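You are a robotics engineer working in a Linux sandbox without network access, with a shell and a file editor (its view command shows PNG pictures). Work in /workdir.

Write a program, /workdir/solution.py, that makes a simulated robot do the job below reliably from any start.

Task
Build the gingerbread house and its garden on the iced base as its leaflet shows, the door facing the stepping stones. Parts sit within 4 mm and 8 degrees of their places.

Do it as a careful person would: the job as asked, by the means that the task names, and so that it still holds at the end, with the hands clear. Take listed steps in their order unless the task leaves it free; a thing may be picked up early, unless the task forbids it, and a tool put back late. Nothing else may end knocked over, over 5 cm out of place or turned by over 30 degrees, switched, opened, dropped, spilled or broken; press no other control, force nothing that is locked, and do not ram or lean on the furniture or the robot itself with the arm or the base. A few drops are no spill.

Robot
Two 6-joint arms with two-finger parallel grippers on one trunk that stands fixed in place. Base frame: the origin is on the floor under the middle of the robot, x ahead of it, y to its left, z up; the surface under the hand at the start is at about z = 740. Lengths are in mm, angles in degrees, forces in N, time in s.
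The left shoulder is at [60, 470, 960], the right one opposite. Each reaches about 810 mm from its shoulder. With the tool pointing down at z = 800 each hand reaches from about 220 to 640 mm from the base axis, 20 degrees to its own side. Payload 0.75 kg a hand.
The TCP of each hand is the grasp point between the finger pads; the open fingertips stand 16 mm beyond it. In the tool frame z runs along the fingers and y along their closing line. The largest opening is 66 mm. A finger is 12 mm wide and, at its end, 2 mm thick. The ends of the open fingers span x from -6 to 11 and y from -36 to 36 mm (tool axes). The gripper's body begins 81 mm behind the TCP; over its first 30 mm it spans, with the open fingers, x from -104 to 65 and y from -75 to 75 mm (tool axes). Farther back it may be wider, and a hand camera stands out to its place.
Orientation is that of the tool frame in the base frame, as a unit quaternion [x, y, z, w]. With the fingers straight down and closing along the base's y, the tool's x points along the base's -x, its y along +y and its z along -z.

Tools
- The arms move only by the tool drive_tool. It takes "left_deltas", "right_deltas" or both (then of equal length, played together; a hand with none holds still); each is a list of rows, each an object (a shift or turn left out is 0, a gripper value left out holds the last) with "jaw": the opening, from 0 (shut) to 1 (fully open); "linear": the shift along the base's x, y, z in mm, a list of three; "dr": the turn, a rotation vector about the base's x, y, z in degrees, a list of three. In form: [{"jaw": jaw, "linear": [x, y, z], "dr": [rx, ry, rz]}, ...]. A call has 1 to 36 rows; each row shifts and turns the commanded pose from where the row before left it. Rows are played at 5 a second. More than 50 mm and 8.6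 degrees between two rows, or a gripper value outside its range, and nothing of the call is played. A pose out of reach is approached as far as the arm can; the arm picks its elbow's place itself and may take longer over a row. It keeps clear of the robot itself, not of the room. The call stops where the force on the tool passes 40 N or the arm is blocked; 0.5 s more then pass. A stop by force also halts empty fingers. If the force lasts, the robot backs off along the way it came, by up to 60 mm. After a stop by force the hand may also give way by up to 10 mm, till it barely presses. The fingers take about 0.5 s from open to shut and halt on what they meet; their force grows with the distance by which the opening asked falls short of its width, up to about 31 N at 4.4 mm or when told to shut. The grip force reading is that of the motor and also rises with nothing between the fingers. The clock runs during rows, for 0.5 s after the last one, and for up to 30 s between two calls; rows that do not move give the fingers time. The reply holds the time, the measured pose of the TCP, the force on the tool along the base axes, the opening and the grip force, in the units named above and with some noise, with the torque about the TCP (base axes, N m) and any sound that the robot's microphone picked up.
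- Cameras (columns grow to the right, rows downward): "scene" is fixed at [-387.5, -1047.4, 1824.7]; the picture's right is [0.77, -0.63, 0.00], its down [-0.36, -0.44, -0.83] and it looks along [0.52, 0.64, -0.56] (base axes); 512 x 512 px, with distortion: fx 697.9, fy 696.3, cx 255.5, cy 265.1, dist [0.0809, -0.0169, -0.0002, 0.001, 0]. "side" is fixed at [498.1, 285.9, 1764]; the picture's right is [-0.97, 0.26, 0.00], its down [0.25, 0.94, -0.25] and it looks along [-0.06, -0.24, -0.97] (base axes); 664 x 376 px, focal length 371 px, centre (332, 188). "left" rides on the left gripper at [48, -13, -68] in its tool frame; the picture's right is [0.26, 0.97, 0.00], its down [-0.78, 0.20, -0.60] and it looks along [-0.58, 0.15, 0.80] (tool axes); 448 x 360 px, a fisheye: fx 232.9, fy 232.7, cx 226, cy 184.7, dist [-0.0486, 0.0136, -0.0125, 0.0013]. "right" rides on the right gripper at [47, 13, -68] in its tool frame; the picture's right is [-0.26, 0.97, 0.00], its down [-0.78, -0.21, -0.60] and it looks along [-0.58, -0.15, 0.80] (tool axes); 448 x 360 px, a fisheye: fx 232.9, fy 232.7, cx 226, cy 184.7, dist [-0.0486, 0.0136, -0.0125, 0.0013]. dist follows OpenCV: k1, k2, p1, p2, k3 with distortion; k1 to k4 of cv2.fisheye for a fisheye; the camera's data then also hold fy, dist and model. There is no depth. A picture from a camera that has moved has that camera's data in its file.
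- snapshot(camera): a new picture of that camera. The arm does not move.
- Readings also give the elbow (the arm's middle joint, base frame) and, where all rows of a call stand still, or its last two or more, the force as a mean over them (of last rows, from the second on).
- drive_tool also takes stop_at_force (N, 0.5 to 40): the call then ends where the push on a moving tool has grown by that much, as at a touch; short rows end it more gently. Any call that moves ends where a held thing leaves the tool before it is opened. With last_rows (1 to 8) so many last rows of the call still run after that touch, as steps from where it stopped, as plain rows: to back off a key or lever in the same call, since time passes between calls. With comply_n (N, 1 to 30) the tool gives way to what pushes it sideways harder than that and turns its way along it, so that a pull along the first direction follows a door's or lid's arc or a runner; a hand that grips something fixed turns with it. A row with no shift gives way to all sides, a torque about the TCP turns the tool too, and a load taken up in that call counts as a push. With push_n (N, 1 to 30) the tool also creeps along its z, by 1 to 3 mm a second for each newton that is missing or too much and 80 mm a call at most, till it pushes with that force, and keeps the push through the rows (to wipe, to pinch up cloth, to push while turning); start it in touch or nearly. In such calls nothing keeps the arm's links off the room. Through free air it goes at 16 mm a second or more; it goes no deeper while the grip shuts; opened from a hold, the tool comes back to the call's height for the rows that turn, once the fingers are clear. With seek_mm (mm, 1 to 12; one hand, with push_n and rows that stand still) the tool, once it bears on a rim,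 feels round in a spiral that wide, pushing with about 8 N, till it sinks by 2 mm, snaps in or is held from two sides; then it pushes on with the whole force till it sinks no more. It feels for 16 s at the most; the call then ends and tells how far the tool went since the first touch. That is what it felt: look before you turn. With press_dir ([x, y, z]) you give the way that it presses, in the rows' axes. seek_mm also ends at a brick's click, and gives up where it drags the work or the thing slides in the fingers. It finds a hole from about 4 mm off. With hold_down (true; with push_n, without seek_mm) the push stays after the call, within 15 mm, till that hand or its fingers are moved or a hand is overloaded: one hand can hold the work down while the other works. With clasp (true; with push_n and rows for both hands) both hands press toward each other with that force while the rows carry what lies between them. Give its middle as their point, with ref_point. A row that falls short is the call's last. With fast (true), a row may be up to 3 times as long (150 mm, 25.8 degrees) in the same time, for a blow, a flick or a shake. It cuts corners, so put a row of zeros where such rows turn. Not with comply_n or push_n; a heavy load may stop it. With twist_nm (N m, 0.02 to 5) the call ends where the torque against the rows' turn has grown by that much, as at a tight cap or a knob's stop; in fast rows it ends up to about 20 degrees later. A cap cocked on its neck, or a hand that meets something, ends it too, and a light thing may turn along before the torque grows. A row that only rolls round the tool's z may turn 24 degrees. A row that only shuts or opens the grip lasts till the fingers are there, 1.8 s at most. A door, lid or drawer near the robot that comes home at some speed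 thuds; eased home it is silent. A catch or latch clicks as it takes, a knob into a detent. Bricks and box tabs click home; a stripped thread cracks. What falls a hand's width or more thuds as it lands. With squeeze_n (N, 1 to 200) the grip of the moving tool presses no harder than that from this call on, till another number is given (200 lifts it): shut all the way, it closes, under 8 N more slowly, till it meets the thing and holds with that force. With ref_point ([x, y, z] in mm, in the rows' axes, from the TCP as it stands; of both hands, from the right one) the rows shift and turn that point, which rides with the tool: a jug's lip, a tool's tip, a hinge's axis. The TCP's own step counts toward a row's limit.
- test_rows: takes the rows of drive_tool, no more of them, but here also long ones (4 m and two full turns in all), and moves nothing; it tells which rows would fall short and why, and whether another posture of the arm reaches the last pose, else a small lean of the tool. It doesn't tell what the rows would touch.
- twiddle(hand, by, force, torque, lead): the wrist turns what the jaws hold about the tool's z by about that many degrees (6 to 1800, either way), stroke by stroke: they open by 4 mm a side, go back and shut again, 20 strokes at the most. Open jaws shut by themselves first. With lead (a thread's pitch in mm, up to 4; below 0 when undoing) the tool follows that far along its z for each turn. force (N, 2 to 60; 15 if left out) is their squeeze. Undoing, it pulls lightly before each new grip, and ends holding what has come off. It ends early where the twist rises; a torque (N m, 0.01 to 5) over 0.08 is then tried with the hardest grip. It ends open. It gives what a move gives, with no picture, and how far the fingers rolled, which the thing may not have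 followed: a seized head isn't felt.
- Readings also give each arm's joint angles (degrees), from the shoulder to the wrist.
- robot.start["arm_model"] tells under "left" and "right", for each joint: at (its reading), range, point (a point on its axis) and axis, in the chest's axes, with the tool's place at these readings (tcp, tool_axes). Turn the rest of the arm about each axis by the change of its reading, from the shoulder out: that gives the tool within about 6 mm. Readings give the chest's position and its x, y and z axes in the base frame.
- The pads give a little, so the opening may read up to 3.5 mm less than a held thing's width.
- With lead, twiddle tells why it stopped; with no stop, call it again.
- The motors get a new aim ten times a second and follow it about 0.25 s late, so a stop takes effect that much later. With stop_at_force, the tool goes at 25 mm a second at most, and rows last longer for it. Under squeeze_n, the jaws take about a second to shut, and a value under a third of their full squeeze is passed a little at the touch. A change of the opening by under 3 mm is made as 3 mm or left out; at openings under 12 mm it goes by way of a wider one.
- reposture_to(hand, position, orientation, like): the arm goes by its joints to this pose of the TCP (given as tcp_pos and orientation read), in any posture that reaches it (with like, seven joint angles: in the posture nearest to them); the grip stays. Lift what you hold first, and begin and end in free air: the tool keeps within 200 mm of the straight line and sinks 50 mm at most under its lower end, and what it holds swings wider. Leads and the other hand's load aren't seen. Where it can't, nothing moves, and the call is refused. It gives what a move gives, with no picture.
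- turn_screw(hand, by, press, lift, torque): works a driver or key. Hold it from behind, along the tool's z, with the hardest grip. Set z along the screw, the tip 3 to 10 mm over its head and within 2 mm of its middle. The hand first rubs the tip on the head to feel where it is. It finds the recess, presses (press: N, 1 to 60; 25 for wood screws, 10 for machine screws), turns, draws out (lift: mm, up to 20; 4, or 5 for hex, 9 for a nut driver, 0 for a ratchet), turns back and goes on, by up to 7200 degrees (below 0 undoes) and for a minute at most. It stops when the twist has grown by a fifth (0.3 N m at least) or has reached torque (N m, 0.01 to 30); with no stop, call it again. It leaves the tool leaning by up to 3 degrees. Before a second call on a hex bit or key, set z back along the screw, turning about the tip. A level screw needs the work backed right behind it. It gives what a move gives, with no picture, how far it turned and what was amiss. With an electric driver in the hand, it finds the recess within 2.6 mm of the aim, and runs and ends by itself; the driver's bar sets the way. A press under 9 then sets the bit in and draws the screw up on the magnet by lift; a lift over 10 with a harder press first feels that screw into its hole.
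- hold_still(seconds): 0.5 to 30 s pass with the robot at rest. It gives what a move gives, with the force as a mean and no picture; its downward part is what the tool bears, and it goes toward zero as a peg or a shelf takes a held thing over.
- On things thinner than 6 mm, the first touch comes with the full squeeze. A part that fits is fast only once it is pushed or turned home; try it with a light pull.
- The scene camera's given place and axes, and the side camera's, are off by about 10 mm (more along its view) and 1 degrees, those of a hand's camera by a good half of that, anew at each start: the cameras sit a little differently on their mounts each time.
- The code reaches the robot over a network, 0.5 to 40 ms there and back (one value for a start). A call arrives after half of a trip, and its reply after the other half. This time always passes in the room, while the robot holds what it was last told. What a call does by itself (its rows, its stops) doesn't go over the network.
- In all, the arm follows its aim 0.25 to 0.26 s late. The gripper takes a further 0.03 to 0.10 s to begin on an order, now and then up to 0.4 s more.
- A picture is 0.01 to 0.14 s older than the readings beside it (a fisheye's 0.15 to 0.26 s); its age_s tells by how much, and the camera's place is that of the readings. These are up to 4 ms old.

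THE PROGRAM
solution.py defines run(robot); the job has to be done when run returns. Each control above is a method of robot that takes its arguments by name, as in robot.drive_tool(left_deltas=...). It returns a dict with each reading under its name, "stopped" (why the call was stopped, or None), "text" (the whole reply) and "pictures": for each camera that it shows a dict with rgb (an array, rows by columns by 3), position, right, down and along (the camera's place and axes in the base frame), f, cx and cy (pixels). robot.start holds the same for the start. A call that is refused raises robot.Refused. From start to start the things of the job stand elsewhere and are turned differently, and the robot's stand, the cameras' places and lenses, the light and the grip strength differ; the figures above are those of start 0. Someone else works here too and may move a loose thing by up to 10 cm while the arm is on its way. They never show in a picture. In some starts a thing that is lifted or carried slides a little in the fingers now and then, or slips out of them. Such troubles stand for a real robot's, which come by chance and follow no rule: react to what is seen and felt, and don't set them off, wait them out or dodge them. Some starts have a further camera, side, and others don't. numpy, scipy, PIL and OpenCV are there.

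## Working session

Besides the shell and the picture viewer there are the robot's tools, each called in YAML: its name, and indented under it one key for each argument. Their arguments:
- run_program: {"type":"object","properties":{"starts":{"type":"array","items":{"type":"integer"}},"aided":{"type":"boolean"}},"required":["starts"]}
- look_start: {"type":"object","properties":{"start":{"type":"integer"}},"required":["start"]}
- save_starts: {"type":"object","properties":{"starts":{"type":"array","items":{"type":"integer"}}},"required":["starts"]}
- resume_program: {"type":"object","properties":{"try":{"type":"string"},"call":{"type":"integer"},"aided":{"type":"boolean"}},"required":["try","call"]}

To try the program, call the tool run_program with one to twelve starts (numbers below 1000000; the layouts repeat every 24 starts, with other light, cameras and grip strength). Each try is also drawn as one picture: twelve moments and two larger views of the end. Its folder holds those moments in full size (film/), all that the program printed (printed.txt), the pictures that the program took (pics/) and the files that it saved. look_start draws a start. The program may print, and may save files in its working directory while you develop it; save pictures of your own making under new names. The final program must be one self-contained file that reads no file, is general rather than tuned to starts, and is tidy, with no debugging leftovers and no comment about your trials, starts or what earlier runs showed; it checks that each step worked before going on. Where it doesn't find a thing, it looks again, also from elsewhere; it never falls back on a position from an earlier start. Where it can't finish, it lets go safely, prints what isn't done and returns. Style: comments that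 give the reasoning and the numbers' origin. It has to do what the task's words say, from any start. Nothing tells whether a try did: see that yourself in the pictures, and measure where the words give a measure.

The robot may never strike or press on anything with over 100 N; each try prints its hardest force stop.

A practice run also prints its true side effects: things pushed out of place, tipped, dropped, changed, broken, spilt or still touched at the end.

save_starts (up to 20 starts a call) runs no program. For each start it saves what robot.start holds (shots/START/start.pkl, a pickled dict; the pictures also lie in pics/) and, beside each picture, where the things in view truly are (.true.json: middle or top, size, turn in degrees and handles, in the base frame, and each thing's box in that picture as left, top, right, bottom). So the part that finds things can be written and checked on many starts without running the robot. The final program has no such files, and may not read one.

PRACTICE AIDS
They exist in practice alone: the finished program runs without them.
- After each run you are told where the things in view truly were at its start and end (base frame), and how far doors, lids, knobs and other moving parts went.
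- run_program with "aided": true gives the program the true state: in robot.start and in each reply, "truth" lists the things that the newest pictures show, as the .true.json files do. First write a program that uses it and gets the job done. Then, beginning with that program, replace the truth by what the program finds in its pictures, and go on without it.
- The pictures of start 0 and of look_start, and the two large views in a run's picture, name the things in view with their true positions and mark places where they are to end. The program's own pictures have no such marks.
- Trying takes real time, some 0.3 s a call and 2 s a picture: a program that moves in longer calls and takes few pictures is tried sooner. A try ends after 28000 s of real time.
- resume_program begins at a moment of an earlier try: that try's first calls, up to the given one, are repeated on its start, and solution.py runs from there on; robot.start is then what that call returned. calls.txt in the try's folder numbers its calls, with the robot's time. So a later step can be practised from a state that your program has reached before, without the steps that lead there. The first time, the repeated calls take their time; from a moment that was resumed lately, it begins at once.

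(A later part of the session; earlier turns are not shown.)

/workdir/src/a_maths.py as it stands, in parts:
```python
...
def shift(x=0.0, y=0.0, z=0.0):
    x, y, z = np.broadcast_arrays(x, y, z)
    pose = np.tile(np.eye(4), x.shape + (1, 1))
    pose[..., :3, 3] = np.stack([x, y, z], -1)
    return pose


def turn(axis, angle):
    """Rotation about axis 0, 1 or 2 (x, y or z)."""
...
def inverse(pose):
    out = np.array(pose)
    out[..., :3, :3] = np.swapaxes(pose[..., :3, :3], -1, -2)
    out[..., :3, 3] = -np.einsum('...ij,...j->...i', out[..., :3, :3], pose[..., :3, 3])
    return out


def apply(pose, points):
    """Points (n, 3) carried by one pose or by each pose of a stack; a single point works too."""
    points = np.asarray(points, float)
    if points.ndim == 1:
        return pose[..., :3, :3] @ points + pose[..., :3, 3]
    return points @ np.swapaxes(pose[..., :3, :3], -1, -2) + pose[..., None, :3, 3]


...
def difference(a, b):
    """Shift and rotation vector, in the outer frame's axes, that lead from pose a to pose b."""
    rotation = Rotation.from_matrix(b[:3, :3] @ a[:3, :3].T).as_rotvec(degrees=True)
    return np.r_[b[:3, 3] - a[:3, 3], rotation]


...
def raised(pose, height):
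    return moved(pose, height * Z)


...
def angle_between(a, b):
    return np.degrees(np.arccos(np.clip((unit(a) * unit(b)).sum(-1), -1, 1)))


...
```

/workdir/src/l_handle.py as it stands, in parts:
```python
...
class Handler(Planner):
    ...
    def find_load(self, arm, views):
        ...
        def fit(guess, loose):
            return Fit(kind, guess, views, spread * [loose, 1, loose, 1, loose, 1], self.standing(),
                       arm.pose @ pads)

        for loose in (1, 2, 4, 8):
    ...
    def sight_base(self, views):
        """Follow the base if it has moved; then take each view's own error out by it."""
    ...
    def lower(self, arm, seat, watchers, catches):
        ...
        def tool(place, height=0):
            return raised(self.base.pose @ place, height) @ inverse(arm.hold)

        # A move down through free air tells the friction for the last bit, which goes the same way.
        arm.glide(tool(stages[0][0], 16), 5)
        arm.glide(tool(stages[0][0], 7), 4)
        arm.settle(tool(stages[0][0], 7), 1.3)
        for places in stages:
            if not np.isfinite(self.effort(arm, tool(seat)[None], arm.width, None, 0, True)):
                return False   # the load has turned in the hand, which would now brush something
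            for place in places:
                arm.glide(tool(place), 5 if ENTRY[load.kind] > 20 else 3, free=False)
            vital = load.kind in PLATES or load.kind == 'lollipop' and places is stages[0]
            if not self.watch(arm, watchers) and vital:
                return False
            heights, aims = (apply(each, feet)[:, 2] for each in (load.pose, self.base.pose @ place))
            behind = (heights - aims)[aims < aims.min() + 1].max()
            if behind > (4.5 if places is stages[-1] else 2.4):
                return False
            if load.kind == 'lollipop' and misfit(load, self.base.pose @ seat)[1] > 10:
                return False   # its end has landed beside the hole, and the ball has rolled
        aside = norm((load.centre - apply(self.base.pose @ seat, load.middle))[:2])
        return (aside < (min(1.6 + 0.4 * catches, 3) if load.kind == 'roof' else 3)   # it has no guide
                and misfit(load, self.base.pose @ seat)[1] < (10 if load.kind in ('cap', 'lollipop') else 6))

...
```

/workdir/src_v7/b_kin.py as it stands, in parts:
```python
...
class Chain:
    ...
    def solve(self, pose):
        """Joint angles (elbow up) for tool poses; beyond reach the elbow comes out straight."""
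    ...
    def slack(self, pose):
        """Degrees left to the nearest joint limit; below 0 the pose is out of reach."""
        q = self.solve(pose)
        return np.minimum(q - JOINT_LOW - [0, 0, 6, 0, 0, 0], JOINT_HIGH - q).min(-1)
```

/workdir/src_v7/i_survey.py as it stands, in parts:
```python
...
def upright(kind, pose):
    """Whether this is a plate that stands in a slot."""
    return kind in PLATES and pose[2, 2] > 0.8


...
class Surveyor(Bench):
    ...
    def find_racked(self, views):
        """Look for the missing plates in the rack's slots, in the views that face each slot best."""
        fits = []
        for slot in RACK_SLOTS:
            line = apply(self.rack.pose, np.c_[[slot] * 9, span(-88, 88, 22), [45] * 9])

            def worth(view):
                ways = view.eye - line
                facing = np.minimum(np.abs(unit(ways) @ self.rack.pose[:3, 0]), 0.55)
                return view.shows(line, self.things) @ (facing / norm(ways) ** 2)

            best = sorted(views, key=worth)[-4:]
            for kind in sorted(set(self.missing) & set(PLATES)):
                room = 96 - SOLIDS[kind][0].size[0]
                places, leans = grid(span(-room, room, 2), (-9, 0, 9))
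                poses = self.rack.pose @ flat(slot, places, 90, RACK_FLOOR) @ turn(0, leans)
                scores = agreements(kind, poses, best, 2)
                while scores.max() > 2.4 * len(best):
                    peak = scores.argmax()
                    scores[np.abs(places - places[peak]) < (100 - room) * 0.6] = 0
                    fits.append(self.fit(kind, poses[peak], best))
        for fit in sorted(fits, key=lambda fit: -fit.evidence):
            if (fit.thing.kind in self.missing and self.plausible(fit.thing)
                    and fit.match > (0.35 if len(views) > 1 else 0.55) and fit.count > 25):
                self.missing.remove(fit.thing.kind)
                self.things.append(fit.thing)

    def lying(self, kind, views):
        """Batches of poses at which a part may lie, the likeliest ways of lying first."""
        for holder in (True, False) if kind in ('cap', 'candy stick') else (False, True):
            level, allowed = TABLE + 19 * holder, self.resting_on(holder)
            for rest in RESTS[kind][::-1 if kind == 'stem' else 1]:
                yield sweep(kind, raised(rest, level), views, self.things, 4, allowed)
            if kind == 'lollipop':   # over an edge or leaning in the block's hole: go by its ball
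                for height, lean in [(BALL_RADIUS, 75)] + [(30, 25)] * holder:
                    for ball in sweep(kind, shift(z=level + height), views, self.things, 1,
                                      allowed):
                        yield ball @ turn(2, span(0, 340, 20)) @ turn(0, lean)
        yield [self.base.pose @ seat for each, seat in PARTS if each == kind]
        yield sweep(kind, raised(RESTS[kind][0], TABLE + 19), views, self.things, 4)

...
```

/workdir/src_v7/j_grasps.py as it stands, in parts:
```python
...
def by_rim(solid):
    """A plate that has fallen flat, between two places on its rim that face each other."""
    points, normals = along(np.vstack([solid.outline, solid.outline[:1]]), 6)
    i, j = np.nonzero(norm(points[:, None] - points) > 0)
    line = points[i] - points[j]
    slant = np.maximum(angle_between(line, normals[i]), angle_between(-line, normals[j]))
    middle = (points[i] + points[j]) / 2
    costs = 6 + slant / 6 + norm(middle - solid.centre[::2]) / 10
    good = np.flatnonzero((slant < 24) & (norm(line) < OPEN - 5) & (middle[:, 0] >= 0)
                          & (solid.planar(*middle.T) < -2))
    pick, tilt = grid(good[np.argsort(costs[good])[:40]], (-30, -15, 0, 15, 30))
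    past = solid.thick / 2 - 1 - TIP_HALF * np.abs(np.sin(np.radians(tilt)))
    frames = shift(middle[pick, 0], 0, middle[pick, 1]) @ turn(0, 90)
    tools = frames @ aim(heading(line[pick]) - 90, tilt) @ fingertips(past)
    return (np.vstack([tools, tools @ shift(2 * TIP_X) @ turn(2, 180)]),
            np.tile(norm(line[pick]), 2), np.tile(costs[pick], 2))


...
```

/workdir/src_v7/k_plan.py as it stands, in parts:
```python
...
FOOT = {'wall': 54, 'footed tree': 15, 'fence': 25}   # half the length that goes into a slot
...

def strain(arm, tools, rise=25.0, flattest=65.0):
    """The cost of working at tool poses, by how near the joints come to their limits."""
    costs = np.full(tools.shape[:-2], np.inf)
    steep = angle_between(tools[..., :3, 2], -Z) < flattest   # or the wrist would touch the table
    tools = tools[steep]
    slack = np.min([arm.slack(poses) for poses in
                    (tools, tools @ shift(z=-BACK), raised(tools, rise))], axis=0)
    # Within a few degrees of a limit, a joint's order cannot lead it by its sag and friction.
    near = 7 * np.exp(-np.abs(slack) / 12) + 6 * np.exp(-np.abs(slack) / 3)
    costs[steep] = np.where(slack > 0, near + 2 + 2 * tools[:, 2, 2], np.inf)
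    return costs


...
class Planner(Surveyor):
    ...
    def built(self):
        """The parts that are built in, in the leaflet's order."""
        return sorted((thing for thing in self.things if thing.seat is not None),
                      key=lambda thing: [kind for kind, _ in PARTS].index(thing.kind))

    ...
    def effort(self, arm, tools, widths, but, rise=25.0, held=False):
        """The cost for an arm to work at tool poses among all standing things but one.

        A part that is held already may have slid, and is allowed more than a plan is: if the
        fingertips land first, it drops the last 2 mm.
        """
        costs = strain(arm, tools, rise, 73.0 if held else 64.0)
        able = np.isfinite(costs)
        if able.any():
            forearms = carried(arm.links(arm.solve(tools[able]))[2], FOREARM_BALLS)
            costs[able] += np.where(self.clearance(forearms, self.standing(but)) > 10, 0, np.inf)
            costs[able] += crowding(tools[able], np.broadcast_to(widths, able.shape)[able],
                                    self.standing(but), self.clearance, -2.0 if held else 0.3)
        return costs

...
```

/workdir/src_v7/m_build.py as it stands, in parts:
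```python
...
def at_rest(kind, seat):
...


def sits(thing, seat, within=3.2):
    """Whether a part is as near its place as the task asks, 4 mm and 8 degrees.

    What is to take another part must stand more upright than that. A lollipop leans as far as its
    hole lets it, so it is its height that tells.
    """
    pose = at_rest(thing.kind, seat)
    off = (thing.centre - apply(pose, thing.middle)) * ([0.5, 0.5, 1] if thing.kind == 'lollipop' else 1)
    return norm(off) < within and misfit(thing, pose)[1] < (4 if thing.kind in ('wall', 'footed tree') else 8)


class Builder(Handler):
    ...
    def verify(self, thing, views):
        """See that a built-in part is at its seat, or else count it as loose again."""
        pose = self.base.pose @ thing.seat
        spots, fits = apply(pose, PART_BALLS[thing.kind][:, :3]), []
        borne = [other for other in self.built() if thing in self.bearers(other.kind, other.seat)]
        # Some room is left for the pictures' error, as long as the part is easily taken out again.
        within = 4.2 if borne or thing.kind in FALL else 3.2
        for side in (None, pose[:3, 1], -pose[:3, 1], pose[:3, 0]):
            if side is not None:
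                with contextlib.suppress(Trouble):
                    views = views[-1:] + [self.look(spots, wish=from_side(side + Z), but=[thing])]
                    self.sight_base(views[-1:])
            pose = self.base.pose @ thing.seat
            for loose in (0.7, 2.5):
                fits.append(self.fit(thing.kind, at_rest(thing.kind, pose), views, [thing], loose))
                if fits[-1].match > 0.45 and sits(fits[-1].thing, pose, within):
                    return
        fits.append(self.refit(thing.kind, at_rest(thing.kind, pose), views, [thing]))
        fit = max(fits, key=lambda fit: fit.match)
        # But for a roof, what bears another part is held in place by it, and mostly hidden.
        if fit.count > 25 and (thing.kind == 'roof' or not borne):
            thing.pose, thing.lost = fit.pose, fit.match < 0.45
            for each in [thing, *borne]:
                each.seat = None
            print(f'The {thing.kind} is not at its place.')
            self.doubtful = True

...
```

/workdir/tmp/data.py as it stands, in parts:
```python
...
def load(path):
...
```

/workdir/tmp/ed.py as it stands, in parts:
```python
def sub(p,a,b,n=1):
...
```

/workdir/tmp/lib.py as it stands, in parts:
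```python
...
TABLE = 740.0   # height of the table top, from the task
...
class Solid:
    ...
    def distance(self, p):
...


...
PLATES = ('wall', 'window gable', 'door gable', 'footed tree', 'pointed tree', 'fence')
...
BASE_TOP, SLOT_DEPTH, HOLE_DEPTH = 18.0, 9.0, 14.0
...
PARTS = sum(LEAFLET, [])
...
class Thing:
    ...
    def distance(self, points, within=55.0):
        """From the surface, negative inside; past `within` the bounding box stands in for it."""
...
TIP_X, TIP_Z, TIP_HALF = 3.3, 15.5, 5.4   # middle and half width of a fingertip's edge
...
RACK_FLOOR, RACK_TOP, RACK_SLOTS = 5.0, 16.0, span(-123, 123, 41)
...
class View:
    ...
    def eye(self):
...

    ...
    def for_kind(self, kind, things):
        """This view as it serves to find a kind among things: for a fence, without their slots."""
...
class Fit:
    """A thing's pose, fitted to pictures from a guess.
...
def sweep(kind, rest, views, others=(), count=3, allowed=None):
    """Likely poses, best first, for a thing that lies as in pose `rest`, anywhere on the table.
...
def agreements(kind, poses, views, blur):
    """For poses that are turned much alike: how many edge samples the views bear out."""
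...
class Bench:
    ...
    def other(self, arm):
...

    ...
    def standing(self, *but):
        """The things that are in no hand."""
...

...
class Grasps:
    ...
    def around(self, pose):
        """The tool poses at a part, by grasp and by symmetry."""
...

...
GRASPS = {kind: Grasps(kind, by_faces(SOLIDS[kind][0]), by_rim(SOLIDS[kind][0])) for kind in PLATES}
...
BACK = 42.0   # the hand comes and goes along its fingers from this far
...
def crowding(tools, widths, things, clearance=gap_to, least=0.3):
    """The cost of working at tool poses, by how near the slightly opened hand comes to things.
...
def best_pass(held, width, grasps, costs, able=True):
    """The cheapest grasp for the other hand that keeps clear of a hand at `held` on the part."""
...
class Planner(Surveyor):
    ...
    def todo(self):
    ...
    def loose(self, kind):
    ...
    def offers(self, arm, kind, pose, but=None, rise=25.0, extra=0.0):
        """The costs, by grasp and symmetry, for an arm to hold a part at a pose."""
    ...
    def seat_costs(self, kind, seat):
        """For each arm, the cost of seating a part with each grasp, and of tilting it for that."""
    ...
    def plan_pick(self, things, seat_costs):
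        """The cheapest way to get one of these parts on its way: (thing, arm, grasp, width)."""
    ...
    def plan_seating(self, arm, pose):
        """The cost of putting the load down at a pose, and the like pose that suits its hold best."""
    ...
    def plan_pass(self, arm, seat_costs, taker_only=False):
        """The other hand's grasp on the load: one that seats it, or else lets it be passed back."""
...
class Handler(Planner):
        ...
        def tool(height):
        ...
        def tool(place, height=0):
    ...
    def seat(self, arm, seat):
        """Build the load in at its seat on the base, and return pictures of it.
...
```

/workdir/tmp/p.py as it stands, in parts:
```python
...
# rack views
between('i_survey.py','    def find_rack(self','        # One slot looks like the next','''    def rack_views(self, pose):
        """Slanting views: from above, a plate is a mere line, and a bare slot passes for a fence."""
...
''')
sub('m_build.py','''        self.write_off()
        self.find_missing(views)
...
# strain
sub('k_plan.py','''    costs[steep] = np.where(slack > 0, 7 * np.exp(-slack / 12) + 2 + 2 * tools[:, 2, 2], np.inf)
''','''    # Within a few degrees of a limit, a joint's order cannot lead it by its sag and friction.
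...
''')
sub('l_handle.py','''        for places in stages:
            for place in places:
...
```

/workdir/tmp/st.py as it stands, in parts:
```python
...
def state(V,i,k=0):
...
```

```bash
cd /workdir/tmp && cat > q1.py <<'E'
from st import *
V,L=load('036_start135')
for i in (350,352,354,356):
    b=state(V,i,135); arm=b.arms[0]; seat=PARTS[-3][1]
    c,pose=b.plan_seating(arm,b.base.pose@seat); tool=pose@inverse(arm.hold)
    print(i,c,'slack',arm.slack(np.array([tool,tool@shift(z=-BACK),raised(tool,24)])),'q',arm.solve(tool@shift(z=-BACK)).round(),'crowd',S.crowding(tool[None],np.array([6.]),b.standing(),b.clearance,-2), 'hold',difference(np.eye(4),inverse(arm.hold)).round())
b=state(V,346,135)
for arm in b.arms:
    G=S.GRASPS['fence']; pose=b.base.pose@seat
    o=b.offers(arm,'fence',pose,None,34); sc=b.seat_costs('fence',seat)[arm]; T=G.around(pose)
    for r in np.argsort(sc)[:8]:
        t=T[r,o[r].argmin()]; print(arm.name,r,'%.1f %.1f g%.1f'%(sc[r],o[r].min(),G.costs[r]),'tilt %.0f'%angle_between(t[:3,2],-Z),apply(G.tools[r],[TIP_X,0,TIP_Z]).round(),'slack',arm.slack(np.array([t,t@shift(z=-BACK)])).round(),'crowd',S.crowding(t[None],np.array([6.]),b.standing(),b.clearance).round(1))
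E
python3 q1.py; cat ../src/b_kin.py | sed -n 1,72p
```

```text
350 9.873841941698457 slack [2.11 2.45 3.51] q [  44.   67.   22.    2.   93. -142.] crowd [0.38] hold [-18.  -0.  36.  -0. 177.  -0.]
352 inf slack [-0.3  -8.77  0.75] q [  44.   73.   11.    3.  100. -142.] crowd [0.25] hold [-18.  -1.  36.   0. 175.   0.]
354 9.952706995973857 slack [2.06 2.27 3.48] q [  44.   67.   22.    2.   93. -142.] crowd [0.38] hold [-17.  -0.  35.  -0. 177.   0.]
356 inf slack [ 0.27 -8.77  1.41] q [  44.   73.   11.    2.  100. -142.] crowd [0.3] hold [-18.  -0.  36.   0. 176.  -1.]
left 517 9.4 8.2 g3.0 tilt 0 [20.  0. 22.] slack [ 7. 10.] crowd [0.7]
left 516 10.4 9.2 g3.0 tilt 0 [20.  0. 22.] slack [5. 7.] crowd [0.4]
left 489 10.5 8.5 g1.9 tilt 0 [20.  0. 16.] slack [7. 9.] crowd [1.9]
left 488 10.7 9.0 g1.9 tilt 0 [20.  0. 16.] slack [4. 7.] crowd [0.9]
left 763 10.8 9.7 g7.0 tilt 60 [ 0. -1. 30.] slack [19. 24.] crowd [0.2]
left 586 10.8 9.7 g7.0 tilt 60 [ 0. -1. 30.] slack [19. 24.] crowd [0.2]
left 581 10.8 9.7 g7.0 tilt 60 [ 0. -1. 29.] slack [19. 23.] crowd [0.3]
left 752 10.8 9.7 g7.0 tilt 60 [ 0. -1. 29.] slack [19. 23.] crowd [0.3]
right 0 inf inf g0.6 tilt 60 [0. 0. 6.] slack [-9. -2.] crowd [inf]
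right 1 inf inf g0.6 tilt 60 [0. 0. 6.] slack [-8. -1.] crowd [inf]
right 2 inf inf g0.6 tilt 50 [0. 0. 6.] slack [-7.  1.] crowd [inf]
right 3 inf inf g0.6 tilt 50 [0. 0. 6.] slack [-7.  1.] crowd [inf]
right 4 inf inf g0.4 tilt 30 [0. 0. 6.] slack [-11.  -5.] crowd [inf]
right 5 inf inf g0.4 tilt 30 [0. 0. 6.] slack [-11.  -9.] crowd [inf]
right 6 inf inf g0.5 tilt 20 [0. 0. 6.] slack [-10.  -9.] crowd [inf]
right 7 inf inf g0.5 tilt 20 [0. 0. 6.] slack [-10.  -9.] crowd [inf]


# ---------------------------------------------------------------------------------------------
# Kinematics (link lengths and joint ranges as robot.start["arm_model"] gives them)
# ---------------------------------------------------------------------------------------------

UPPER_ARM = np.array([59.55, 0.0, 300.0])
FOREARM, HAND = 300.0, 199.74
# The ranges less what a reading can be off the true angle. The wrist stays bent by 7 degrees or
# more: straight, it is singular and the two rolls would whirl.
JOINT_LOW = np.array([-100.0, -75.0, 14.0, -150.0, 7.0, -168.0])
JOINT_HIGH = np.array([170.0, 69.4, 170.0, 150.0, 120.0, 168.0])


class Chain:
    """One arm's joints: waist, shoulder, elbow, forearm roll, wrist bend, tool roll."""

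    def __init__(self, name):
        self.sign = 1.0 if name == 'right' else -1.0
        self.shoulder = np.array([60.0, -470.0 * self.sign, 960.0])

    def links(self, q):
        """The frame after each joint, and last the tool's."""
        q = np.moveaxis(np.asarray(q, float), -1, 0)
        frames = [shift(*self.shoulder) @ turn(2, self.sign * q[0])]
        for step in (turn(1, q[1]), shift(*UPPER_ARM) @ turn(1, q[2]),
                     shift(z=FOREARM) @ turn(2, self.sign * q[3]), turn(1, q[4]),
                     turn(2, self.sign * q[5]), shift(z=HAND)):
            frames.append(frames[-1] @ step)
        return frames

    def forward(self, q):
        return self.links(q)[-1]

    def jacobian(self, q, point=None):
        """Shift (mm) of a point on the tool and turn (degrees), per degree of each joint."""
        frames = self.links(q)
        point = frames[-1][:3, 3] if point is None else point
        axes = np.array([f[:3, k] * (self.sign if k == 2 else 1.0)
                         for f, k in zip(frames, (2, 1, 1, 2, 1, 2))])
        levers = point - np.array([f[:3, 3] for f in frames[:6]])
        return np.vstack([np.radians(np.cross(axes, levers)).T, axes.T])

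    def solve(self, pose):
        """Joint angles (elbow up) for tool poses; beyond reach the elbow comes out straight."""
        wrist = pose[..., :3, 3] - HAND * pose[..., :3, 2] - self.shoulder
        upper, far = norm(UPPER_ARM), norm(wrist)
        crank = np.degrees(np.arctan2(UPPER_ARM[0], UPPER_ARM[2]))

        def corner(a, b, opposite):
            cosine = (a * a + b * b - opposite * opposite) / (2 * a * b)
            return np.degrees(np.arccos(np.clip(cosine, -1, 1)))

        waist = heading(wrist)
        shoulder = angle_between(wrist, Z) - corner(upper, far, FOREARM) - crank
        elbow = 180.0 - corner(upper, FOREARM, far) + crank
        rest = inverse(turn(2, waist) @ turn(1, shoulder + elbow)) @ pose
        return np.stack([self.sign * waist, shoulder, elbow, self.sign * heading(rest[..., :3, 2]),
                         angle_between(rest[..., :3, 2], Z),
                         self.sign * np.degrees(np.arctan2(rest[..., 2, 1], -rest[..., 2, 0]))], -1)

    def lifted(self, pose, height):
        """A pose that much higher, and drawn in toward the shoulder as far as reach demands."""
        inward = unit((self.shoulder - pose[:3, 3]) * [1, 1, 0])
        tries = np.array([moved(pose, height * Z + d * inward) for d in (0, 15, 30, 60, 100)])
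        q = self.solve(tries[np.argmax(self.slack(tries) > 0)])
        return self.forward(np.clip(q, JOINT_LOW, JOINT_HIGH))

    def slack(self, pose):
        """Degrees left to the nearest joint limit; below 0 the pose is out of reach."""
        q = self.solve(pose)
        return np.minimum(q - JOINT_LOW - [0, 0, 6, 0, 0, 0], JOINT_HIGH - q).min(-1)
```

```bash
cd /workdir/tmp && cat > q1.py <<'E'
from st import *
V,L=load('036_start140')
def show(t): return '%s dir %s'%(apply(t,[TIP_X,0,TIP_Z]).round(),t[:3,2].round(2))
b=state(V,293,140); kind,seat=b.todo()[0]; sc=b.seat_costs(kind,seat); print(seat[:3,3],[(a.name,sc[a].min().round(1),np.isfinite(sc[a]).sum()) for a in b.arms])
G=S.GRASPS['fence']
for r in np.argsort(sc[b.arms[1]])[:14]: print(r,sc[b.arms[1]][r].round(1),show(G.tools[r]),G.widths[r])
th,arm,g,w=b.plan_pick(b.loose('fence'),sc); print('pick',arm.name,show(g),w)
c,t,w=S.best_pass(g,w,G,sc[b.arms[1]]); print(c,t is not None and show(t),w)
for i in (294,295,297,316):
    b=state(V,i,140); sc=b.seat_costs(kind,seat); arm=b.arms[0]
    if not arm.load: continue
    arm.width=6; print(i,'held',show(inverse(arm.hold)))
    c,t,w=S.best_pass(inverse(arm.hold),6,G,sc[b.arms[1]]); print('   direct',c,t is not None and show(t),w)
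    t,w=b.plan_pass(arm,sc); print('   plan',show(t),w)
E
python3 q1.py; grep -n "" ../runs/036_start140/calls.txt | awk -F: '$1>1295 && $1<1318' | cut -c1-200; cat ../src/f_arm.py
```

```text
[ 30. -81.   9.] [('left', np.float64(inf), np.int64(0)), ('right', np.float64(3.6), np.int64(47))]
132 3.6 [ 0.  0. 22.] dir [ 0.  0. -1.] 6.0
133 3.6 [ 0.  0. 22.] dir [ 0.  0. -1.] 6.0
134 4.2 [ 0.  0. 22.] dir [ 0.17  0.   -0.98] 6.0
131 4.2 [ 0.  0. 22.] dir [-0.17  0.   -0.98] 6.0
95 4.3 [ 0.  0. 16.] dir [ 0.  0. -1.] 6.0
94 4.3 [ 0.  0. 16.] dir [ 0.  0. -1.] 6.0
135 4.3 [ 0.  0. 22.] dir [ 0.17  0.   -0.98] 6.0
130 4.3 [ 0.  0. 22.] dir [-0.17  0.   -0.98] 6.0
518 4.6 [20.  0. 22.] dir [ 0.17  0.   -0.98] 6.0
519 4.7 [20.  0. 22.] dir [ 0.17  0.   -0.98] 6.0
517 5.0 [20.  0. 22.] dir [ 0.  0. -1.] 6.0
516 5.1 [20.  0. 22.] dir [ 0.  0. -1.] 6.0
489 5.4 [20.  0. 16.] dir [ 0.  0. -1.] 6.0
488 5.5 [20.  0. 16.] dir [ 0.  0. -1.] 6.0
pick left [-13.   0.  16.] dir [ 0.5  -0.   -0.87] 6.0
13.29763538334872 [19. -1. 29.] dir [-0.02  0.87 -0.5 ] 11.30895662738168
294 held [-13.   0.  16.] dir [ 0.5  -0.   -0.87]
   direct 13.297635383348698 [19. -1. 29.] dir [-0.02  0.87 -0.5 ] 11.30895662738168
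   plan [19. -1. 29.] dir [-0.02  0.87 -0.5 ] 11.30895662738168
295 held [-13.   1.  15.] dir [ 0.48  0.04 -0.88]
   direct 14.366497630166812 [19. -1. 29.] dir [-0.02  0.87 -0.5 ] 11.30895662738168
   plan [19. -1. 29.] dir [-0.02  0.87 -0.5 ] 11.30895662738168
316 held [-14.  -0.  14.] dir [ 0.49  0.01 -0.87]
   direct 13.92630020382677 [19. -1. 29.] dir [-0.02  0.87 -0.5 ] 11.30895662738168
   plan [19. -1. 29.] dir [-0.02  0.87 -0.5 ] 11.30895662738168
1296:1296 1747.1 s drive_tool
1297:1297 1747.8 s drive_tool
1298:1298 1747.8 s snapshot
1299:1299 1749.6 s reposture_to
1300:1300 1752.1 s drive_tool
1301:1301 1752.8 s drive_tool
1302:1302 1752.8 s snapshot
1303:1303 1757.3 s reposture_to
1304:1304 1760.9 s drive_tool
1305:1305 1761.6 s drive_tool
1306:1306 1761.6 s snapshot
1307:1307 1764.2 s reposture_to
1308:1308 1767.4 s drive_tool
1309:1309 1768.1 s drive_tool
1310:1310 1768.1 s snapshot
1311:1311 1770.3 s reposture_to
1312:1312 1774.6 s drive_tool
1313:1313 1775.3 s drive_tool
1314:1314 1775.3 s snapshot
1315:1315 1776.5 s reposture_to
1316:1316 1782.7 s drive_tool
1317:1317 1783.4 s drive_tool


# ---------------------------------------------------------------------------------------------
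# One arm
# ---------------------------------------------------------------------------------------------

# Plates need a firm hold, or they turn between the pads. Sweets crack under the full squeeze, and
# soft ones keep a dent from 7 N on, which a light squeeze passes a little at the touch.
SQUEEZE = {**dict.fromkeys(PLATES, 25.0),
           'roof': 7.0, 'candy stick': 7.0, 'lollipop': 6.0, 'stem': 4.0, 'cap': 4.0}
# The squeezes of two hands add up, and from about 55 N they crush a plate. A taker's first touch
# may come with the full squeeze whatever limit is set, so the giver eases off to this before.
EASED = 6.0


class Arm(Chain):
    """Drives the true tool pose: the joint readings plus `zero`, which calibration finds."""
    # Measured against the readings: a joint sticks till its order leads it by so many degrees.
    STICK = np.array([0.15, 0.9, 0.35, 0.15, 0.19, 0.14])

    def __init__(self, robot, name):
        super().__init__(name)
        self.robot, self.name = robot, name
        self.zero, self.trim, self.stick = np.zeros(6), np.zeros(6), self.STICK
        self.load, self.hold = None, None   # the thing in the hand, and its pose in the tool frame
        self.grasp, self.width = None, 0.0   # the tool's pose on it as meant, and its width there
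        self.faults = 0   # how often the load has failed to go in with this hold
        self.claim = None   # postures that the other arm has to keep out of
        self.read(robot.start)
        picture = robot.start['pictures'][name]
        camera = shift(*picture['position'])
        camera[:3, :3] = Rotation.from_matrix(
            np.transpose([picture[axis] for axis in ('right', 'down', 'along')])).as_matrix()
        self.mount = self.given_mount = inverse(self.pose) @ camera
        self.home = shift(300, -300 * self.sign, 1000) @ aim(35 * self.sign)
        self.order = self.pose   # the pose that the robot is commanded to

    def read(self, reply):
        """The joint angles come rounded to 0.1 degrees; the tool's reading sharpens them."""
        q = np.delete(reply[f'{self.name}_joint angles'], 2)
        tool = shift(*reply[f'{self.name}_tcp_pos'])
        tool[:3, :3] = Rotation.from_quat(reply[f'{self.name}_orientation']).as_matrix()
        self.reading = q + np.linalg.lstsq(
            np.vstack([np.eye(6), self.jacobian(q)]),
            np.r_[np.zeros(6), difference(self.forward(q), tool)], rcond=None)[0]
        self.gap, self.force = reply[f'{self.name}_finger_gap'], reply[f'{self.name}_grip_force']
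        if self.load:
            self.load.pose = self.pose @ self.hold

    @property
    def q(self):
        return self.reading + self.zero

    @property
    def pose(self):
        return self.forward(self.q)

    def balls(self, q=None, gap=None, loaded=True):
        """The hand, the forearm and the load as balls in the room, for one or many postures."""
        frames = self.links(self.q if q is None else q)
        hand = hand_balls(self.gap if gap is None else gap)
        if self.load and loaded:
            hand = np.vstack([hand, carried(self.hold, PART_BALLS[self.load.kind])])
        return np.concatenate([carried(frames[-1], hand), carried(frames[2], FOREARM_BALLS)], -2)

    def reserved(self):
        """The balls where the arm is, and where it has said that it is about to go."""
        postures = self.q if self.claim is None else np.vstack([self.q, self.claim])
        return self.balls(postures).reshape(-1, 4)

    def holds(self, width):
        """Whether the fingers stand on something that wide. The pads give by some millimetres."""
        return 0.6 * width - 2 < self.gap < width + 2.5

    def check_load(self):
        if self.load and not self.holds(self.width):
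            self.load.lost, self.load = True, None
            raise Trouble(f'the {self.name} hand has lost its load')

    def anchor(self):
        """Command the arm, in absolute terms, to where it stands.

        Rows are relative, and the robot drops without a word what it cannot do of them: near a
        limit, near itself, after a stop. All later rows would then be off by as much.
        """
        q = np.clip(self.solve(self.pose), JOINT_LOW, JOINT_HIGH)
        order = self.order_for(q)
        with contextlib.suppress(self.robot.Refused):   # the other hand may be too near
            self.read(self.robot.reposture_to(
                hand=self.name, position=order[:3, 3].tolist(),
                orientation=Rotation.from_matrix(order[:3, :3]).as_quat().tolist(),
                like=np.insert(q - self.zero, 2, 0).tolist()))
            self.order = order

    def play(self, orders, gap=None, lag=35.0, **options):
        """Send poses (as the robot reads them) as rows. The tool may trail them by `lag`."""
        rows, poses = [], [self.order]
        for order in orders:
            step = difference(poses[-1], order)
            count = int(max(norm(step[:3]) / 49, norm(step[3:]) / 8.5)) + 1
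            row = {'linear': (step[:3] / count).tolist(), 'dr': (step[3:] / count).tolist()}
            rows += [row if gap is None else {**row, 'jaw': min(gap / OPEN, 1.0)}] * count
            poses += [moved(order, -step * k / count) for k in reversed(range(count))]
        for first in range(0, len(rows), 36):
            reply = self.robot.drive_tool(**{f'{self.name}_deltas': rows[first:first + 36]},
                                          **options)
            self.read(reply)
            self.order = poses[min(first + 36, len(rows))]
            behind = apart(self.order, self.forward(self.reading)) > lag
            if reply['stopped'] or behind:
                self.order = self.forward(self.reading)
                self.anchor()
            self.check_load()
            if reply['stopped'] or behind:
                raise Trouble(f'the {self.name} arm did not get there: {reply["stopped"] or "it lags"}')

    def order_for(self, q, lead=0.0):
        """The order that holds the joints at q, where shoulder and elbow sag under the arm."""
        frames = self.links(q)
        levers = [norm(frames[-1][..., :2, 3] + 3 * frames[4][..., :2, 3]
                       - 4 * frames[k][..., :2, 3]) / 4 for k in (1, 2)]
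        sag = np.multiply.outer(levers[0], [0, -0.002, 0, 0, 0, 0])
        sag += np.multiply.outer(levers[1], [0, 0, -0.0014, 0, 0, 0])
        return self.forward(q - self.zero + sag + self.trim + lead)

    def follow(self, path, gap=None, free=True):
        """Go through joint postures, one a row, leading each joint by its friction.

        In free air, what a joint misses by tells its sag and its friction at this place.
        """
        ways = np.transpose([courses(steps) for steps in np.diff([self.q, *path], axis=0).T])
        orders = list(self.order_for(path, self.stick * ways))
        # The last row takes the lead off again, or the joints would creep on.
        self.play(orders + [orders[-1], self.order_for(path[-1])], gap)
        if free and apart(self.forward(path[-1]), self.pose) < 9:   # else something held it back
            miss = 0.25 * np.clip(path[-1] - self.q, -0.6, 0.6)
            self.trim += miss
            self.stick = np.clip(self.stick + miss * ways[-1], 0.5 * self.STICK, 2 * self.STICK)

    def straight(self, pose, pace):
        """Postures along the straight line to a pose, `pace` mm a row and slower at its end."""
        step = difference(self.pose, pose)
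        rows = max(norm(step[:3]) / pace, norm(step[3:]) / min(pace, 7.0))
        return self.solve(np.array([moved(self.pose, step * share) for share in eased(rows)]))

    def glide(self, pose, pace=10.0, free=True):
        self.follow(self.straight(pose, pace), free=free)

    def settle(self, pose, within):
        """Try again, a few times at most. Each try scatters by 0.7 mm sideways and 1 mm in height."""
        for _ in range(3):
            if norm(difference(self.pose, pose) * [1, 1, 0.6, 1, 1, 1]) > within:
                self.follow(self.solve(pose)[None])

    def grip(self, gap, squeeze=18.0):
        self.play([self.order], gap, squeeze_n=squeeze)

    def shut_on(self, kind, width):
        """Returns whether the fingers have met the part."""
        gap = self.gap
        with contextlib.suppress(Trouble):   # a part that rattles between the pads stops the call
            self.grip(0, SQUEEZE[kind])
        return self.gap < gap - 2 and self.holds(width)


def courses(steps):
    """For each of a joint's steps: the way it is going, or 0 where it hardly goes anywhere."""
    runs = np.r_[0, np.cumsum(np.diff(np.sign(steps)) != 0)]
    return np.clip(np.bincount(runs, steps)[runs] / 0.05, -1, 1)


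def eased(rows):
    """Shares of a way that takes `rows` rows at full speed, with a soft start and a softer end."""
    speeds = np.r_[0.4, 0.75, np.ones(int(max(np.ceil(rows - 2.4), 0))), 0.7, 0.4, 0.15]
    speeds = speeds if rows > 1.2 else np.array([0.5, 0.5, 0.2])
    return np.cumsum(speeds) / speeds.sum()
```

```bash
cd /workdir/tmp && python3 - <<'E'
from ed import *
sub('j_grasps.py','costs = 6 + slant / 6','costs = 18 + slant / 6')
sub('j_grasps.py','''    """A plate that has fallen flat, between two places on its rim that face each other."""''','''    """A plate that has fallen flat, between two places on its rim that face each other.

    That is a poor hold, and costs more than a detour by the other hand.
    """''')
sub('k_plan.py','def strain(arm, tools, rise=25.0, flattest=65.0):','def strain(arm, tools, rise=25.0, flattest=65.0, back=BACK):')
sub('k_plan.py','(tools, tools @ shift(z=-BACK), raised(tools, rise))]','(tools, tools @ shift(z=-back), raised(tools, rise))]')
sub('k_plan.py','costs = strain(arm, tools, rise, 73.0 if held else 64.0)','costs = strain(arm, tools, rise, *((73.0, BACK / 2) if held else (64.0, BACK)))')
sub('l_handle.py','''            if not np.isfinite(self.effort(arm, tool(seat)[None], arm.width, None, 0, True)):
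''','''            if np.isinf(crowding(tool(seat)[None], arm.width, self.standing(), self.clearance, -2.5)):
''')
sub('l_handle.py','''            return Fit(kind, guess, views, spread * [loose, 1, loose, 1, loose, 1], self.standing(),
                       arm.pose @ pads)
''','''            fit = Fit(kind, guess, views, spread * [loose, 1, loose, 1, loose, 1], self.standing(),
                      arm.pose @ pads)
            between = apply(arm.pose @ pads, np.outer((-6, 0, 6), Z))
            fit.match *= fit.thing.distance(between).min() < 4   # else the fingers would be empty
            return fit
''')
sub('l_handle.py','''            if behind > (4.5 if places is stages[-1] else 2.4):
''','''            if not -8 < behind < (4.5 if places is stages[-1] else 2.4):
''')
sub('i_survey.py','''    return kind in PLATES and pose[2, 2] > 0.8
''','''    return kind in PLATES and pose[2, 2] > 0.8 and pose[2, 3] > TABLE + RACK_FLOOR / 2
''')
sub('i_survey.py','''                scores = agreements(kind, poses, best, 2)
''','''                scores = agreements(kind, poses, [view.for_kind(kind, self.things) for view in best], 2)
''')
sub('i_survey.py','''            if kind == 'lollipop':   # over an edge''','''            if kind in PLATES:   # it may have landed on its foot
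                yield sweep(kind, shift(z=level), views, self.things, 4, allowed)
            if kind == 'lollipop':   # over an edge''')
sub('m_build.py','''            for loose in (0.7, 2.5):
                fits.append(self.fit(thing.kind, at_rest(thing.kind, pose), views, [thing], loose))
''','''            for loose in (0.7, 2.5):
                rivals = [self.fit(thing.kind, guess, views, [thing], loose)
                          for guess in [at_rest(thing.kind, pose), *hung(thing.kind, pose)]]
                fits.append(max(rivals, key=lambda fit: fit.match + 0.02 * (fit is rivals[0])))
''')
sub('m_build.py','''def sits(''','''def hung(kind, seat):
    """The poses of a plate that has one end of its foot in the slot and the other on its rim."""
    if kind not in FOOT:
        return []
    ends, tilt = np.array([-1, 1]), np.degrees(np.arcsin(SLOT_DEPTH / 2 / FOOT[kind]))
    return seat @ shift(ends * (FOOT[kind] - 2)) @ turn(1, ends * tilt) @ shift(-ends * FOOT[kind])


def sits(''')
E
cd ..; python3 build.py; cd tmp; cat > q2.py <<'E'
"verify's fits on logged views: fence hypotheses"
from st import *
import re
for k in map(int,sys.argv[1:]):
    run='036_start%d'%k; V,L=load(run)
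    ends=sorted({int(m.group(1)) for l in open('../runs/%s/note.txt'%run) for m in [re.match(r'\[ *\d+ +\d+ +(\d+)\] verify SEATED fence',l)] if m})
    for e in ends:
        b=state(V,e-1,k); n=4 if V[e-1].d['t']-V[e-2].d['t']>1.5 else 2
        views=V[e-n:e]; keep=[v.pose for v in views]
        try: b.sight_base(views)
        except S.Trouble: pass
        for t in b.built():
            if t.kind!='fence': continue
            pose=b.base.pose@t.seat; out=''
            for loose in(.7,2.5):
                R=[b.fit('fence',g,views,[t],loose) for g in [pose,*S.hung('fence',pose)]]
                f=max(R,key=lambda f:f.match+.02*(f is R[0])); d=difference(np.eye(4),inverse(pose)@f.pose)
                out+=' | %s n%d z%.1f lean %.1f tilt %.1f %s'%(' '.join('%.2f'%r.match for r in R),f.count,d[2],d[3],d[4],'OK' if f.match>.45 and S.sits(f.thing,pose) else 'NO')
            print(k,e,n,'%3.0f'%t.seat[0,3],out,flush=True)
        for v,p in zip(views,keep): v.pose=p
E
export OMP_NUM_THREADS=1; python3 q2.py 134 135 136 137 138 > f1.txt 2>&1 & python3 q2.py 139 140 141 142 143 > f2.txt 2>&1; wait; cat f1.txt f2.txt
```

```text
134 340 4 -95  | 0.41 0.73 0.29 n217 z5.0 lean 8.8 tilt -10.5 NO | 0.72 0.74 0.52 n215 z4.8 lean 9.7 tilt -9.9 NO
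134 358 2 -95  | 0.51 0.67 0.36 n58 z5.0 lean 5.0 tilt -10.4 NO | 0.60 0.75 0.52 n58 z5.3 lean 7.7 tilt -11.2 NO
134 358 2  30  | 0.81 0.38 0.46 n69 z0.0 lean -0.0 tilt -0.0 OK | 0.84 0.75 0.77 n69 z0.0 lean -1.0 tilt -0.2 OK
134 372 2 -95  | 0.15 0.19 0.14 n25 z4.6 lean -0.1 tilt -10.3 NO | 0.21 0.24 0.62 n16 z5.7 lean 14.0 tilt 11.3 NO
134 372 2  92  | 0.68 0.27 0.30 n98 z-0.8 lean 0.7 tilt -0.5 OK | 0.70 0.65 0.58 n100 z-1.1 lean -0.8 tilt -1.4 OK
134 372 2  30  | 0.77 0.36 0.35 n77 z-0.5 lean 0.7 tilt -0.1 OK | 0.77 0.80 0.78 n76 z-0.7 lean 2.3 tilt -1.4 OK
134 375 4 -95  | 0.44 0.74 0.38 n121 z4.8 lean 7.2 tilt -10.3 NO | 0.75 0.76 0.43 n120 z4.3 lean 7.3 tilt -9.3 NO
134 375 4  92  | 0.69 0.34 0.32 n175 z-0.4 lean 0.0 tilt 0.1 OK | 0.71 0.65 0.70 n176 z-0.5 lean -0.9 tilt 0.5 OK
134 375 4  30  | 0.72 0.36 0.34 n133 z-0.4 lean 0.6 tilt -0.1 OK | 0.72 0.68 0.70 n133 z-0.5 lean 1.0 tilt -0.2 OK
139 375 2 -95  | 0.71 0.35 0.39 n93 z-0.2 lean 0.0 tilt -0.4 OK | 0.72 0.64 0.72 n95 z-0.1 lean -1.1 tilt -1.1 OK
139 443 2 -95  | 0.00 0.00 0.00 n0 z0.0 lean 0.0 tilt 0.0 NO | 0.00 0.00 0.00 n0 z0.0 lean 0.0 tilt 0.0 NO
139 443 2  30  | 0.81 0.40 0.39 n90 z-0.5 lean 0.5 tilt -0.1 OK | 0.79 0.77 0.75 n89 z-0.6 lean 1.1 tilt -0.4 OK
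139 485 2 -95  | 0.70 0.55 0.53 n59 z0.1 lean 0.6 tilt 0.2 OK | 0.71 0.60 0.62 n63 z0.8 lean 2.5 tilt 0.4 OK
139 485 2  30  | 0.80 0.40 0.39 n97 z-0.0 lean -0.2 tilt -0.0 OK | 0.80 0.82 0.83 n99 z0.1 lean -1.0 tilt 0.7 OK
139 485 2  92  | 0.75 0.38 0.28 n89 z-0.3 lean 1.1 tilt 0.2 OK | 0.76 0.72 0.74 n89 z-0.5 lean 1.5 tilt 0.5 OK
139 488 4 -95  | 0.81 0.43 0.36 n113 z-0.2 lean -0.8 tilt -0.3 OK | 0.80 0.73 0.54 n109 z-0.2 lean -2.5 tilt -0.7 OK
139 488 4  30  | 0.72 0.38 0.32 n185 z-0.4 lean 0.3 tilt 0.1 OK | 0.72 0.72 0.73 n185 z-0.5 lean 0.4 tilt 0.2 OK
139 488 4  92  | 0.70 0.30 0.28 n207 z-0.5 lean 0.5 tilt -0.1 OK | 0.68 0.68 0.70 n207 z-0.5 lean 0.2 tilt -0.1 OK
140 292 2 -95  | 0.77 0.37 0.36 n96 z0.3 lean 0.2 tilt -0.0 OK | 0.78 0.77 0.76 n97 z0.5 lean -1.5 tilt -0.0 OK
140 311 4 -95  | 0.70 0.22 0.43 n177 z0.0 lean 0.7 tilt 0.0 OK | 0.70 0.35 0.68 n176 z0.1 lean 0.8 tilt 0.1 OK
140 332 4 -95  | 0.77 0.43 0.45 n167 z0.2 lean -0.3 tilt -0.1 OK | 0.76 0.78 0.78 n167 z0.2 lean -1.3 tilt -0.1 OK
140 362 2  30  | 0.86 0.58 0.55 n72 z-0.0 lean 0.3 tilt 0.0 OK | 0.86 0.72 0.76 n69 z0.0 lean 1.2 tilt 0.2 OK
140 362 2 -95  | 0.63 0.47 0.46 n58 z0.1 lean 0.5 tilt -0.1 OK | 0.58 0.67 0.62 n60 z5.3 lean -2.7 tilt -6.5 NO
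140 378 4  30  | 0.73 0.33 0.44 n209 z0.1 lean -0.6 tilt -0.1 OK | 0.74 0.74 0.74 n209 z0.0 lean -1.2 tilt -0.1 OK
140 378 4 -95  | 0.73 0.33 0.40 n184 z0.2 lean 1.0 tilt 0.2 OK | 0.74 0.73 0.74 n184 z0.2 lean 1.5 tilt 0.3 OK
140 403 4  30  | 0.73 0.35 0.40 n228 z0.1 lean -0.4 tilt -0.5 OK | 0.74 0.74 0.75 n227 z0.1 lean -0.8 tilt -0.7 OK
140 403 4 -95  | 0.75 0.38 0.42 n204 z0.1 lean 0.8 tilt 0.1 OK | 0.75 0.75 0.75 n204 z0.1 lean 1.2 tilt 0.0 OK
140 432 4  30  | 0.73 0.31 0.40 n130 z0.2 lean -1.3 tilt -0.2 OK | 0.74 0.75 0.74 n129 z0.1 lean -2.2 tilt -0.1 OK
140 432 4 -95  | 0.80 0.33 0.35 n98 z0.1 lean 0.7 tilt -0.1 OK | 0.80 0.31 0.81 n103 z0.2 lean 1.9 tilt -0.2 OK
141 383 2 -95  | 0.78 0.31 0.40 n86 z0.1 lean -0.2 tilt -0.6 OK | 0.81 0.80 0.76 n88 z0.2 lean -0.7 tilt -1.4 OK
141 397 2 -95  | 0.65 0.22 0.44 n56 z-0.0 lean 0.9 tilt -0.0 OK | 0.63 0.56 0.42 n56 z-0.3 lean 1.9 tilt -0.4 OK
141 397 2  30  | 0.76 0.41 0.36 n73 z-0.3 lean 0.2 tilt -0.0 OK | 0.77 0.73 0.69 n75 z-1.0 lean 1.5 tilt -0.2 OK
141 411 2 -95  | 0.41 0.46 0.50 n28 z5.1 lean -0.5 tilt 10.1 NO | 0.42 0.55 0.41 n26 z3.9 lean -6.7 tilt -6.8 NO
141 411 2  92  | 0.79 0.29 0.30 n92 z-0.7 lean 0.8 tilt 0.3 OK | 0.77 0.69 0.80 n91 z-0.5 lean -0.7 tilt 2.1 OK
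141 411 2  30  | 0.80 0.44 0.36 n92 z-0.2 lean -0.1 tilt 0.1 OK | 0.78 0.73 0.74 n92 z-0.3 lean -0.6 tilt 0.5 OK
141 417 4 -95  | 0.87 0.67 0.53 n81 z-0.0 lean 0.4 tilt 0.2 OK | 0.88 0.74 0.88 n81 z-0.1 lean 0.8 tilt 0.7 OK
141 417 4  92  | 0.76 0.35 0.38 n124 z-0.9 lean 0.4 tilt 0.1 OK | 0.76 0.73 0.74 n123 z-1.2 lean 0.7 tilt 0.6 OK
141 417 4  30  | 0.80 0.35 0.39 n108 z-0.7 lean -0.1 tilt -0.4 OK | 0.79 0.78 0.73 n106 z-0.9 lean -0.6 tilt -1.3 OK
142 302 2 -95  | 0.50 0.54 0.85 n68 z4.9 lean -0.7 tilt 10.3 NO | 0.80 0.63 0.85 n68 z5.1 lean -0.6 tilt 10.3 NO
142 316 2 -95  | 0.27 0.33 0.47 n47 z4.7 lean -0.4 tilt 10.3 NO | 0.42 0.43 0.48 n48 z4.8 lean -0.5 tilt 10.5 NO
142 316 2  30  | 0.60 0.26 0.20 n62 z-0.4 lean -0.2 tilt 0.2 OK | 0.62 0.27 0.61 n61 z-0.4 lean -1.5 tilt 0.6 OK
142 330 2 -95  | 0.34 0.14 0.35 n41 z0.1 lean 2.0 tilt 0.1 NO | 0.33 0.26 0.40 n44 z4.4 lean -0.9 tilt 10.3 NO
142 330 2  30  | 0.59 0.27 0.28 n71 z-0.3 lean 0.2 tilt 0.2 OK | 0.59 0.48 0.55 n69 z-0.5 lean -0.8 tilt 1.1 OK
142 330 2  92  | 0.64 0.30 0.27 n83 z-0.3 lean -0.2 tilt -0.0 OK | 0.64 0.50 0.58 n81 z-0.6 lean 0.3 tilt 0.0 OK
142 333 4 -95  | 0.43 0.28 0.69 n141 z4.5 lean 0.6 tilt 10.0 NO | 0.68 0.34 0.69 n140 z4.1 lean 1.4 tilt 8.1 NO
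142 333 4  30  | 0.65 0.35 0.32 n188 z-0.6 lean 0.4 tilt -0.2 OK | 0.66 0.64 0.65 n188 z-0.7 lean 0.2 tilt -0.3 OK
142 333 4  92  | 0.69 0.31 0.33 n202 z-0.6 lean 0.3 tilt -0.2 OK | 0.68 0.70 0.70 n203 z-0.8 lean -0.0 tilt -0.6 OK
143 318 2 -95  | 0.80 0.45 0.35 n89 z-0.4 lean 0.5 tilt -0.1 OK | 0.84 0.49 0.44 n90 z-0.5 lean -0.5 tilt -0.0 OK
143 332 2 -95  | 0.00 0.00 0.00 n0 z0.0 lean 0.0 tilt 0.0 NO | 0.00 0.00 0.00 n0 z0.0 lean 0.0 tilt 0.0 NO
143 332 2  30  | 0.58 0.39 0.31 n79 z-0.0 lean -0.6 tilt -0.2 OK | 0.56 0.48 0.48 n81 z-0.3 lean -3.3 tilt -1.0 OK
143 360 2  92  | 0.62 0.27 0.30 n95 z-0.1 lean 1.8 tilt -0.2 OK | 0.63 0.62 0.57 n93 z-0.2 lean 3.9 tilt -0.8 OK
143 360 2 -95  | 0.71 0.61 0.67 n40 z0.0 lean 1.3 tilt 0.1 OK | 0.77 0.77 0.79 n43 z4.7 lean 4.6 tilt 10.4 NO
143 360 2  30  | 0.73 0.43 0.36 n94 z0.4 lean -0.6 tilt 0.2 OK | 0.74 0.72 0.73 n95 z0.7 lean -1.0 tilt 0.5 OK
143 363 4  92  | 0.66 0.38 0.33 n248 z0.2 lean 0.8 tilt -0.1 OK | 0.66 0.66 0.66 n248 z0.2 lean 0.9 tilt -0.1 OK
143 363 4 -95  | 0.74 0.33 0.35 n114 z-0.3 lean 0.1 tilt 0.2 OK | 0.76 0.75 0.67 n117 z-0.4 lean -2.3 tilt 0.6 OK
143 363 4  30  | 0.69 0.38 0.36 n230 z-0.1 lean -0.4 tilt -0.2 OK | 0.69 0.68 0.70 n231 z-0.1 lean -0.3 tilt -0.3 OK
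```

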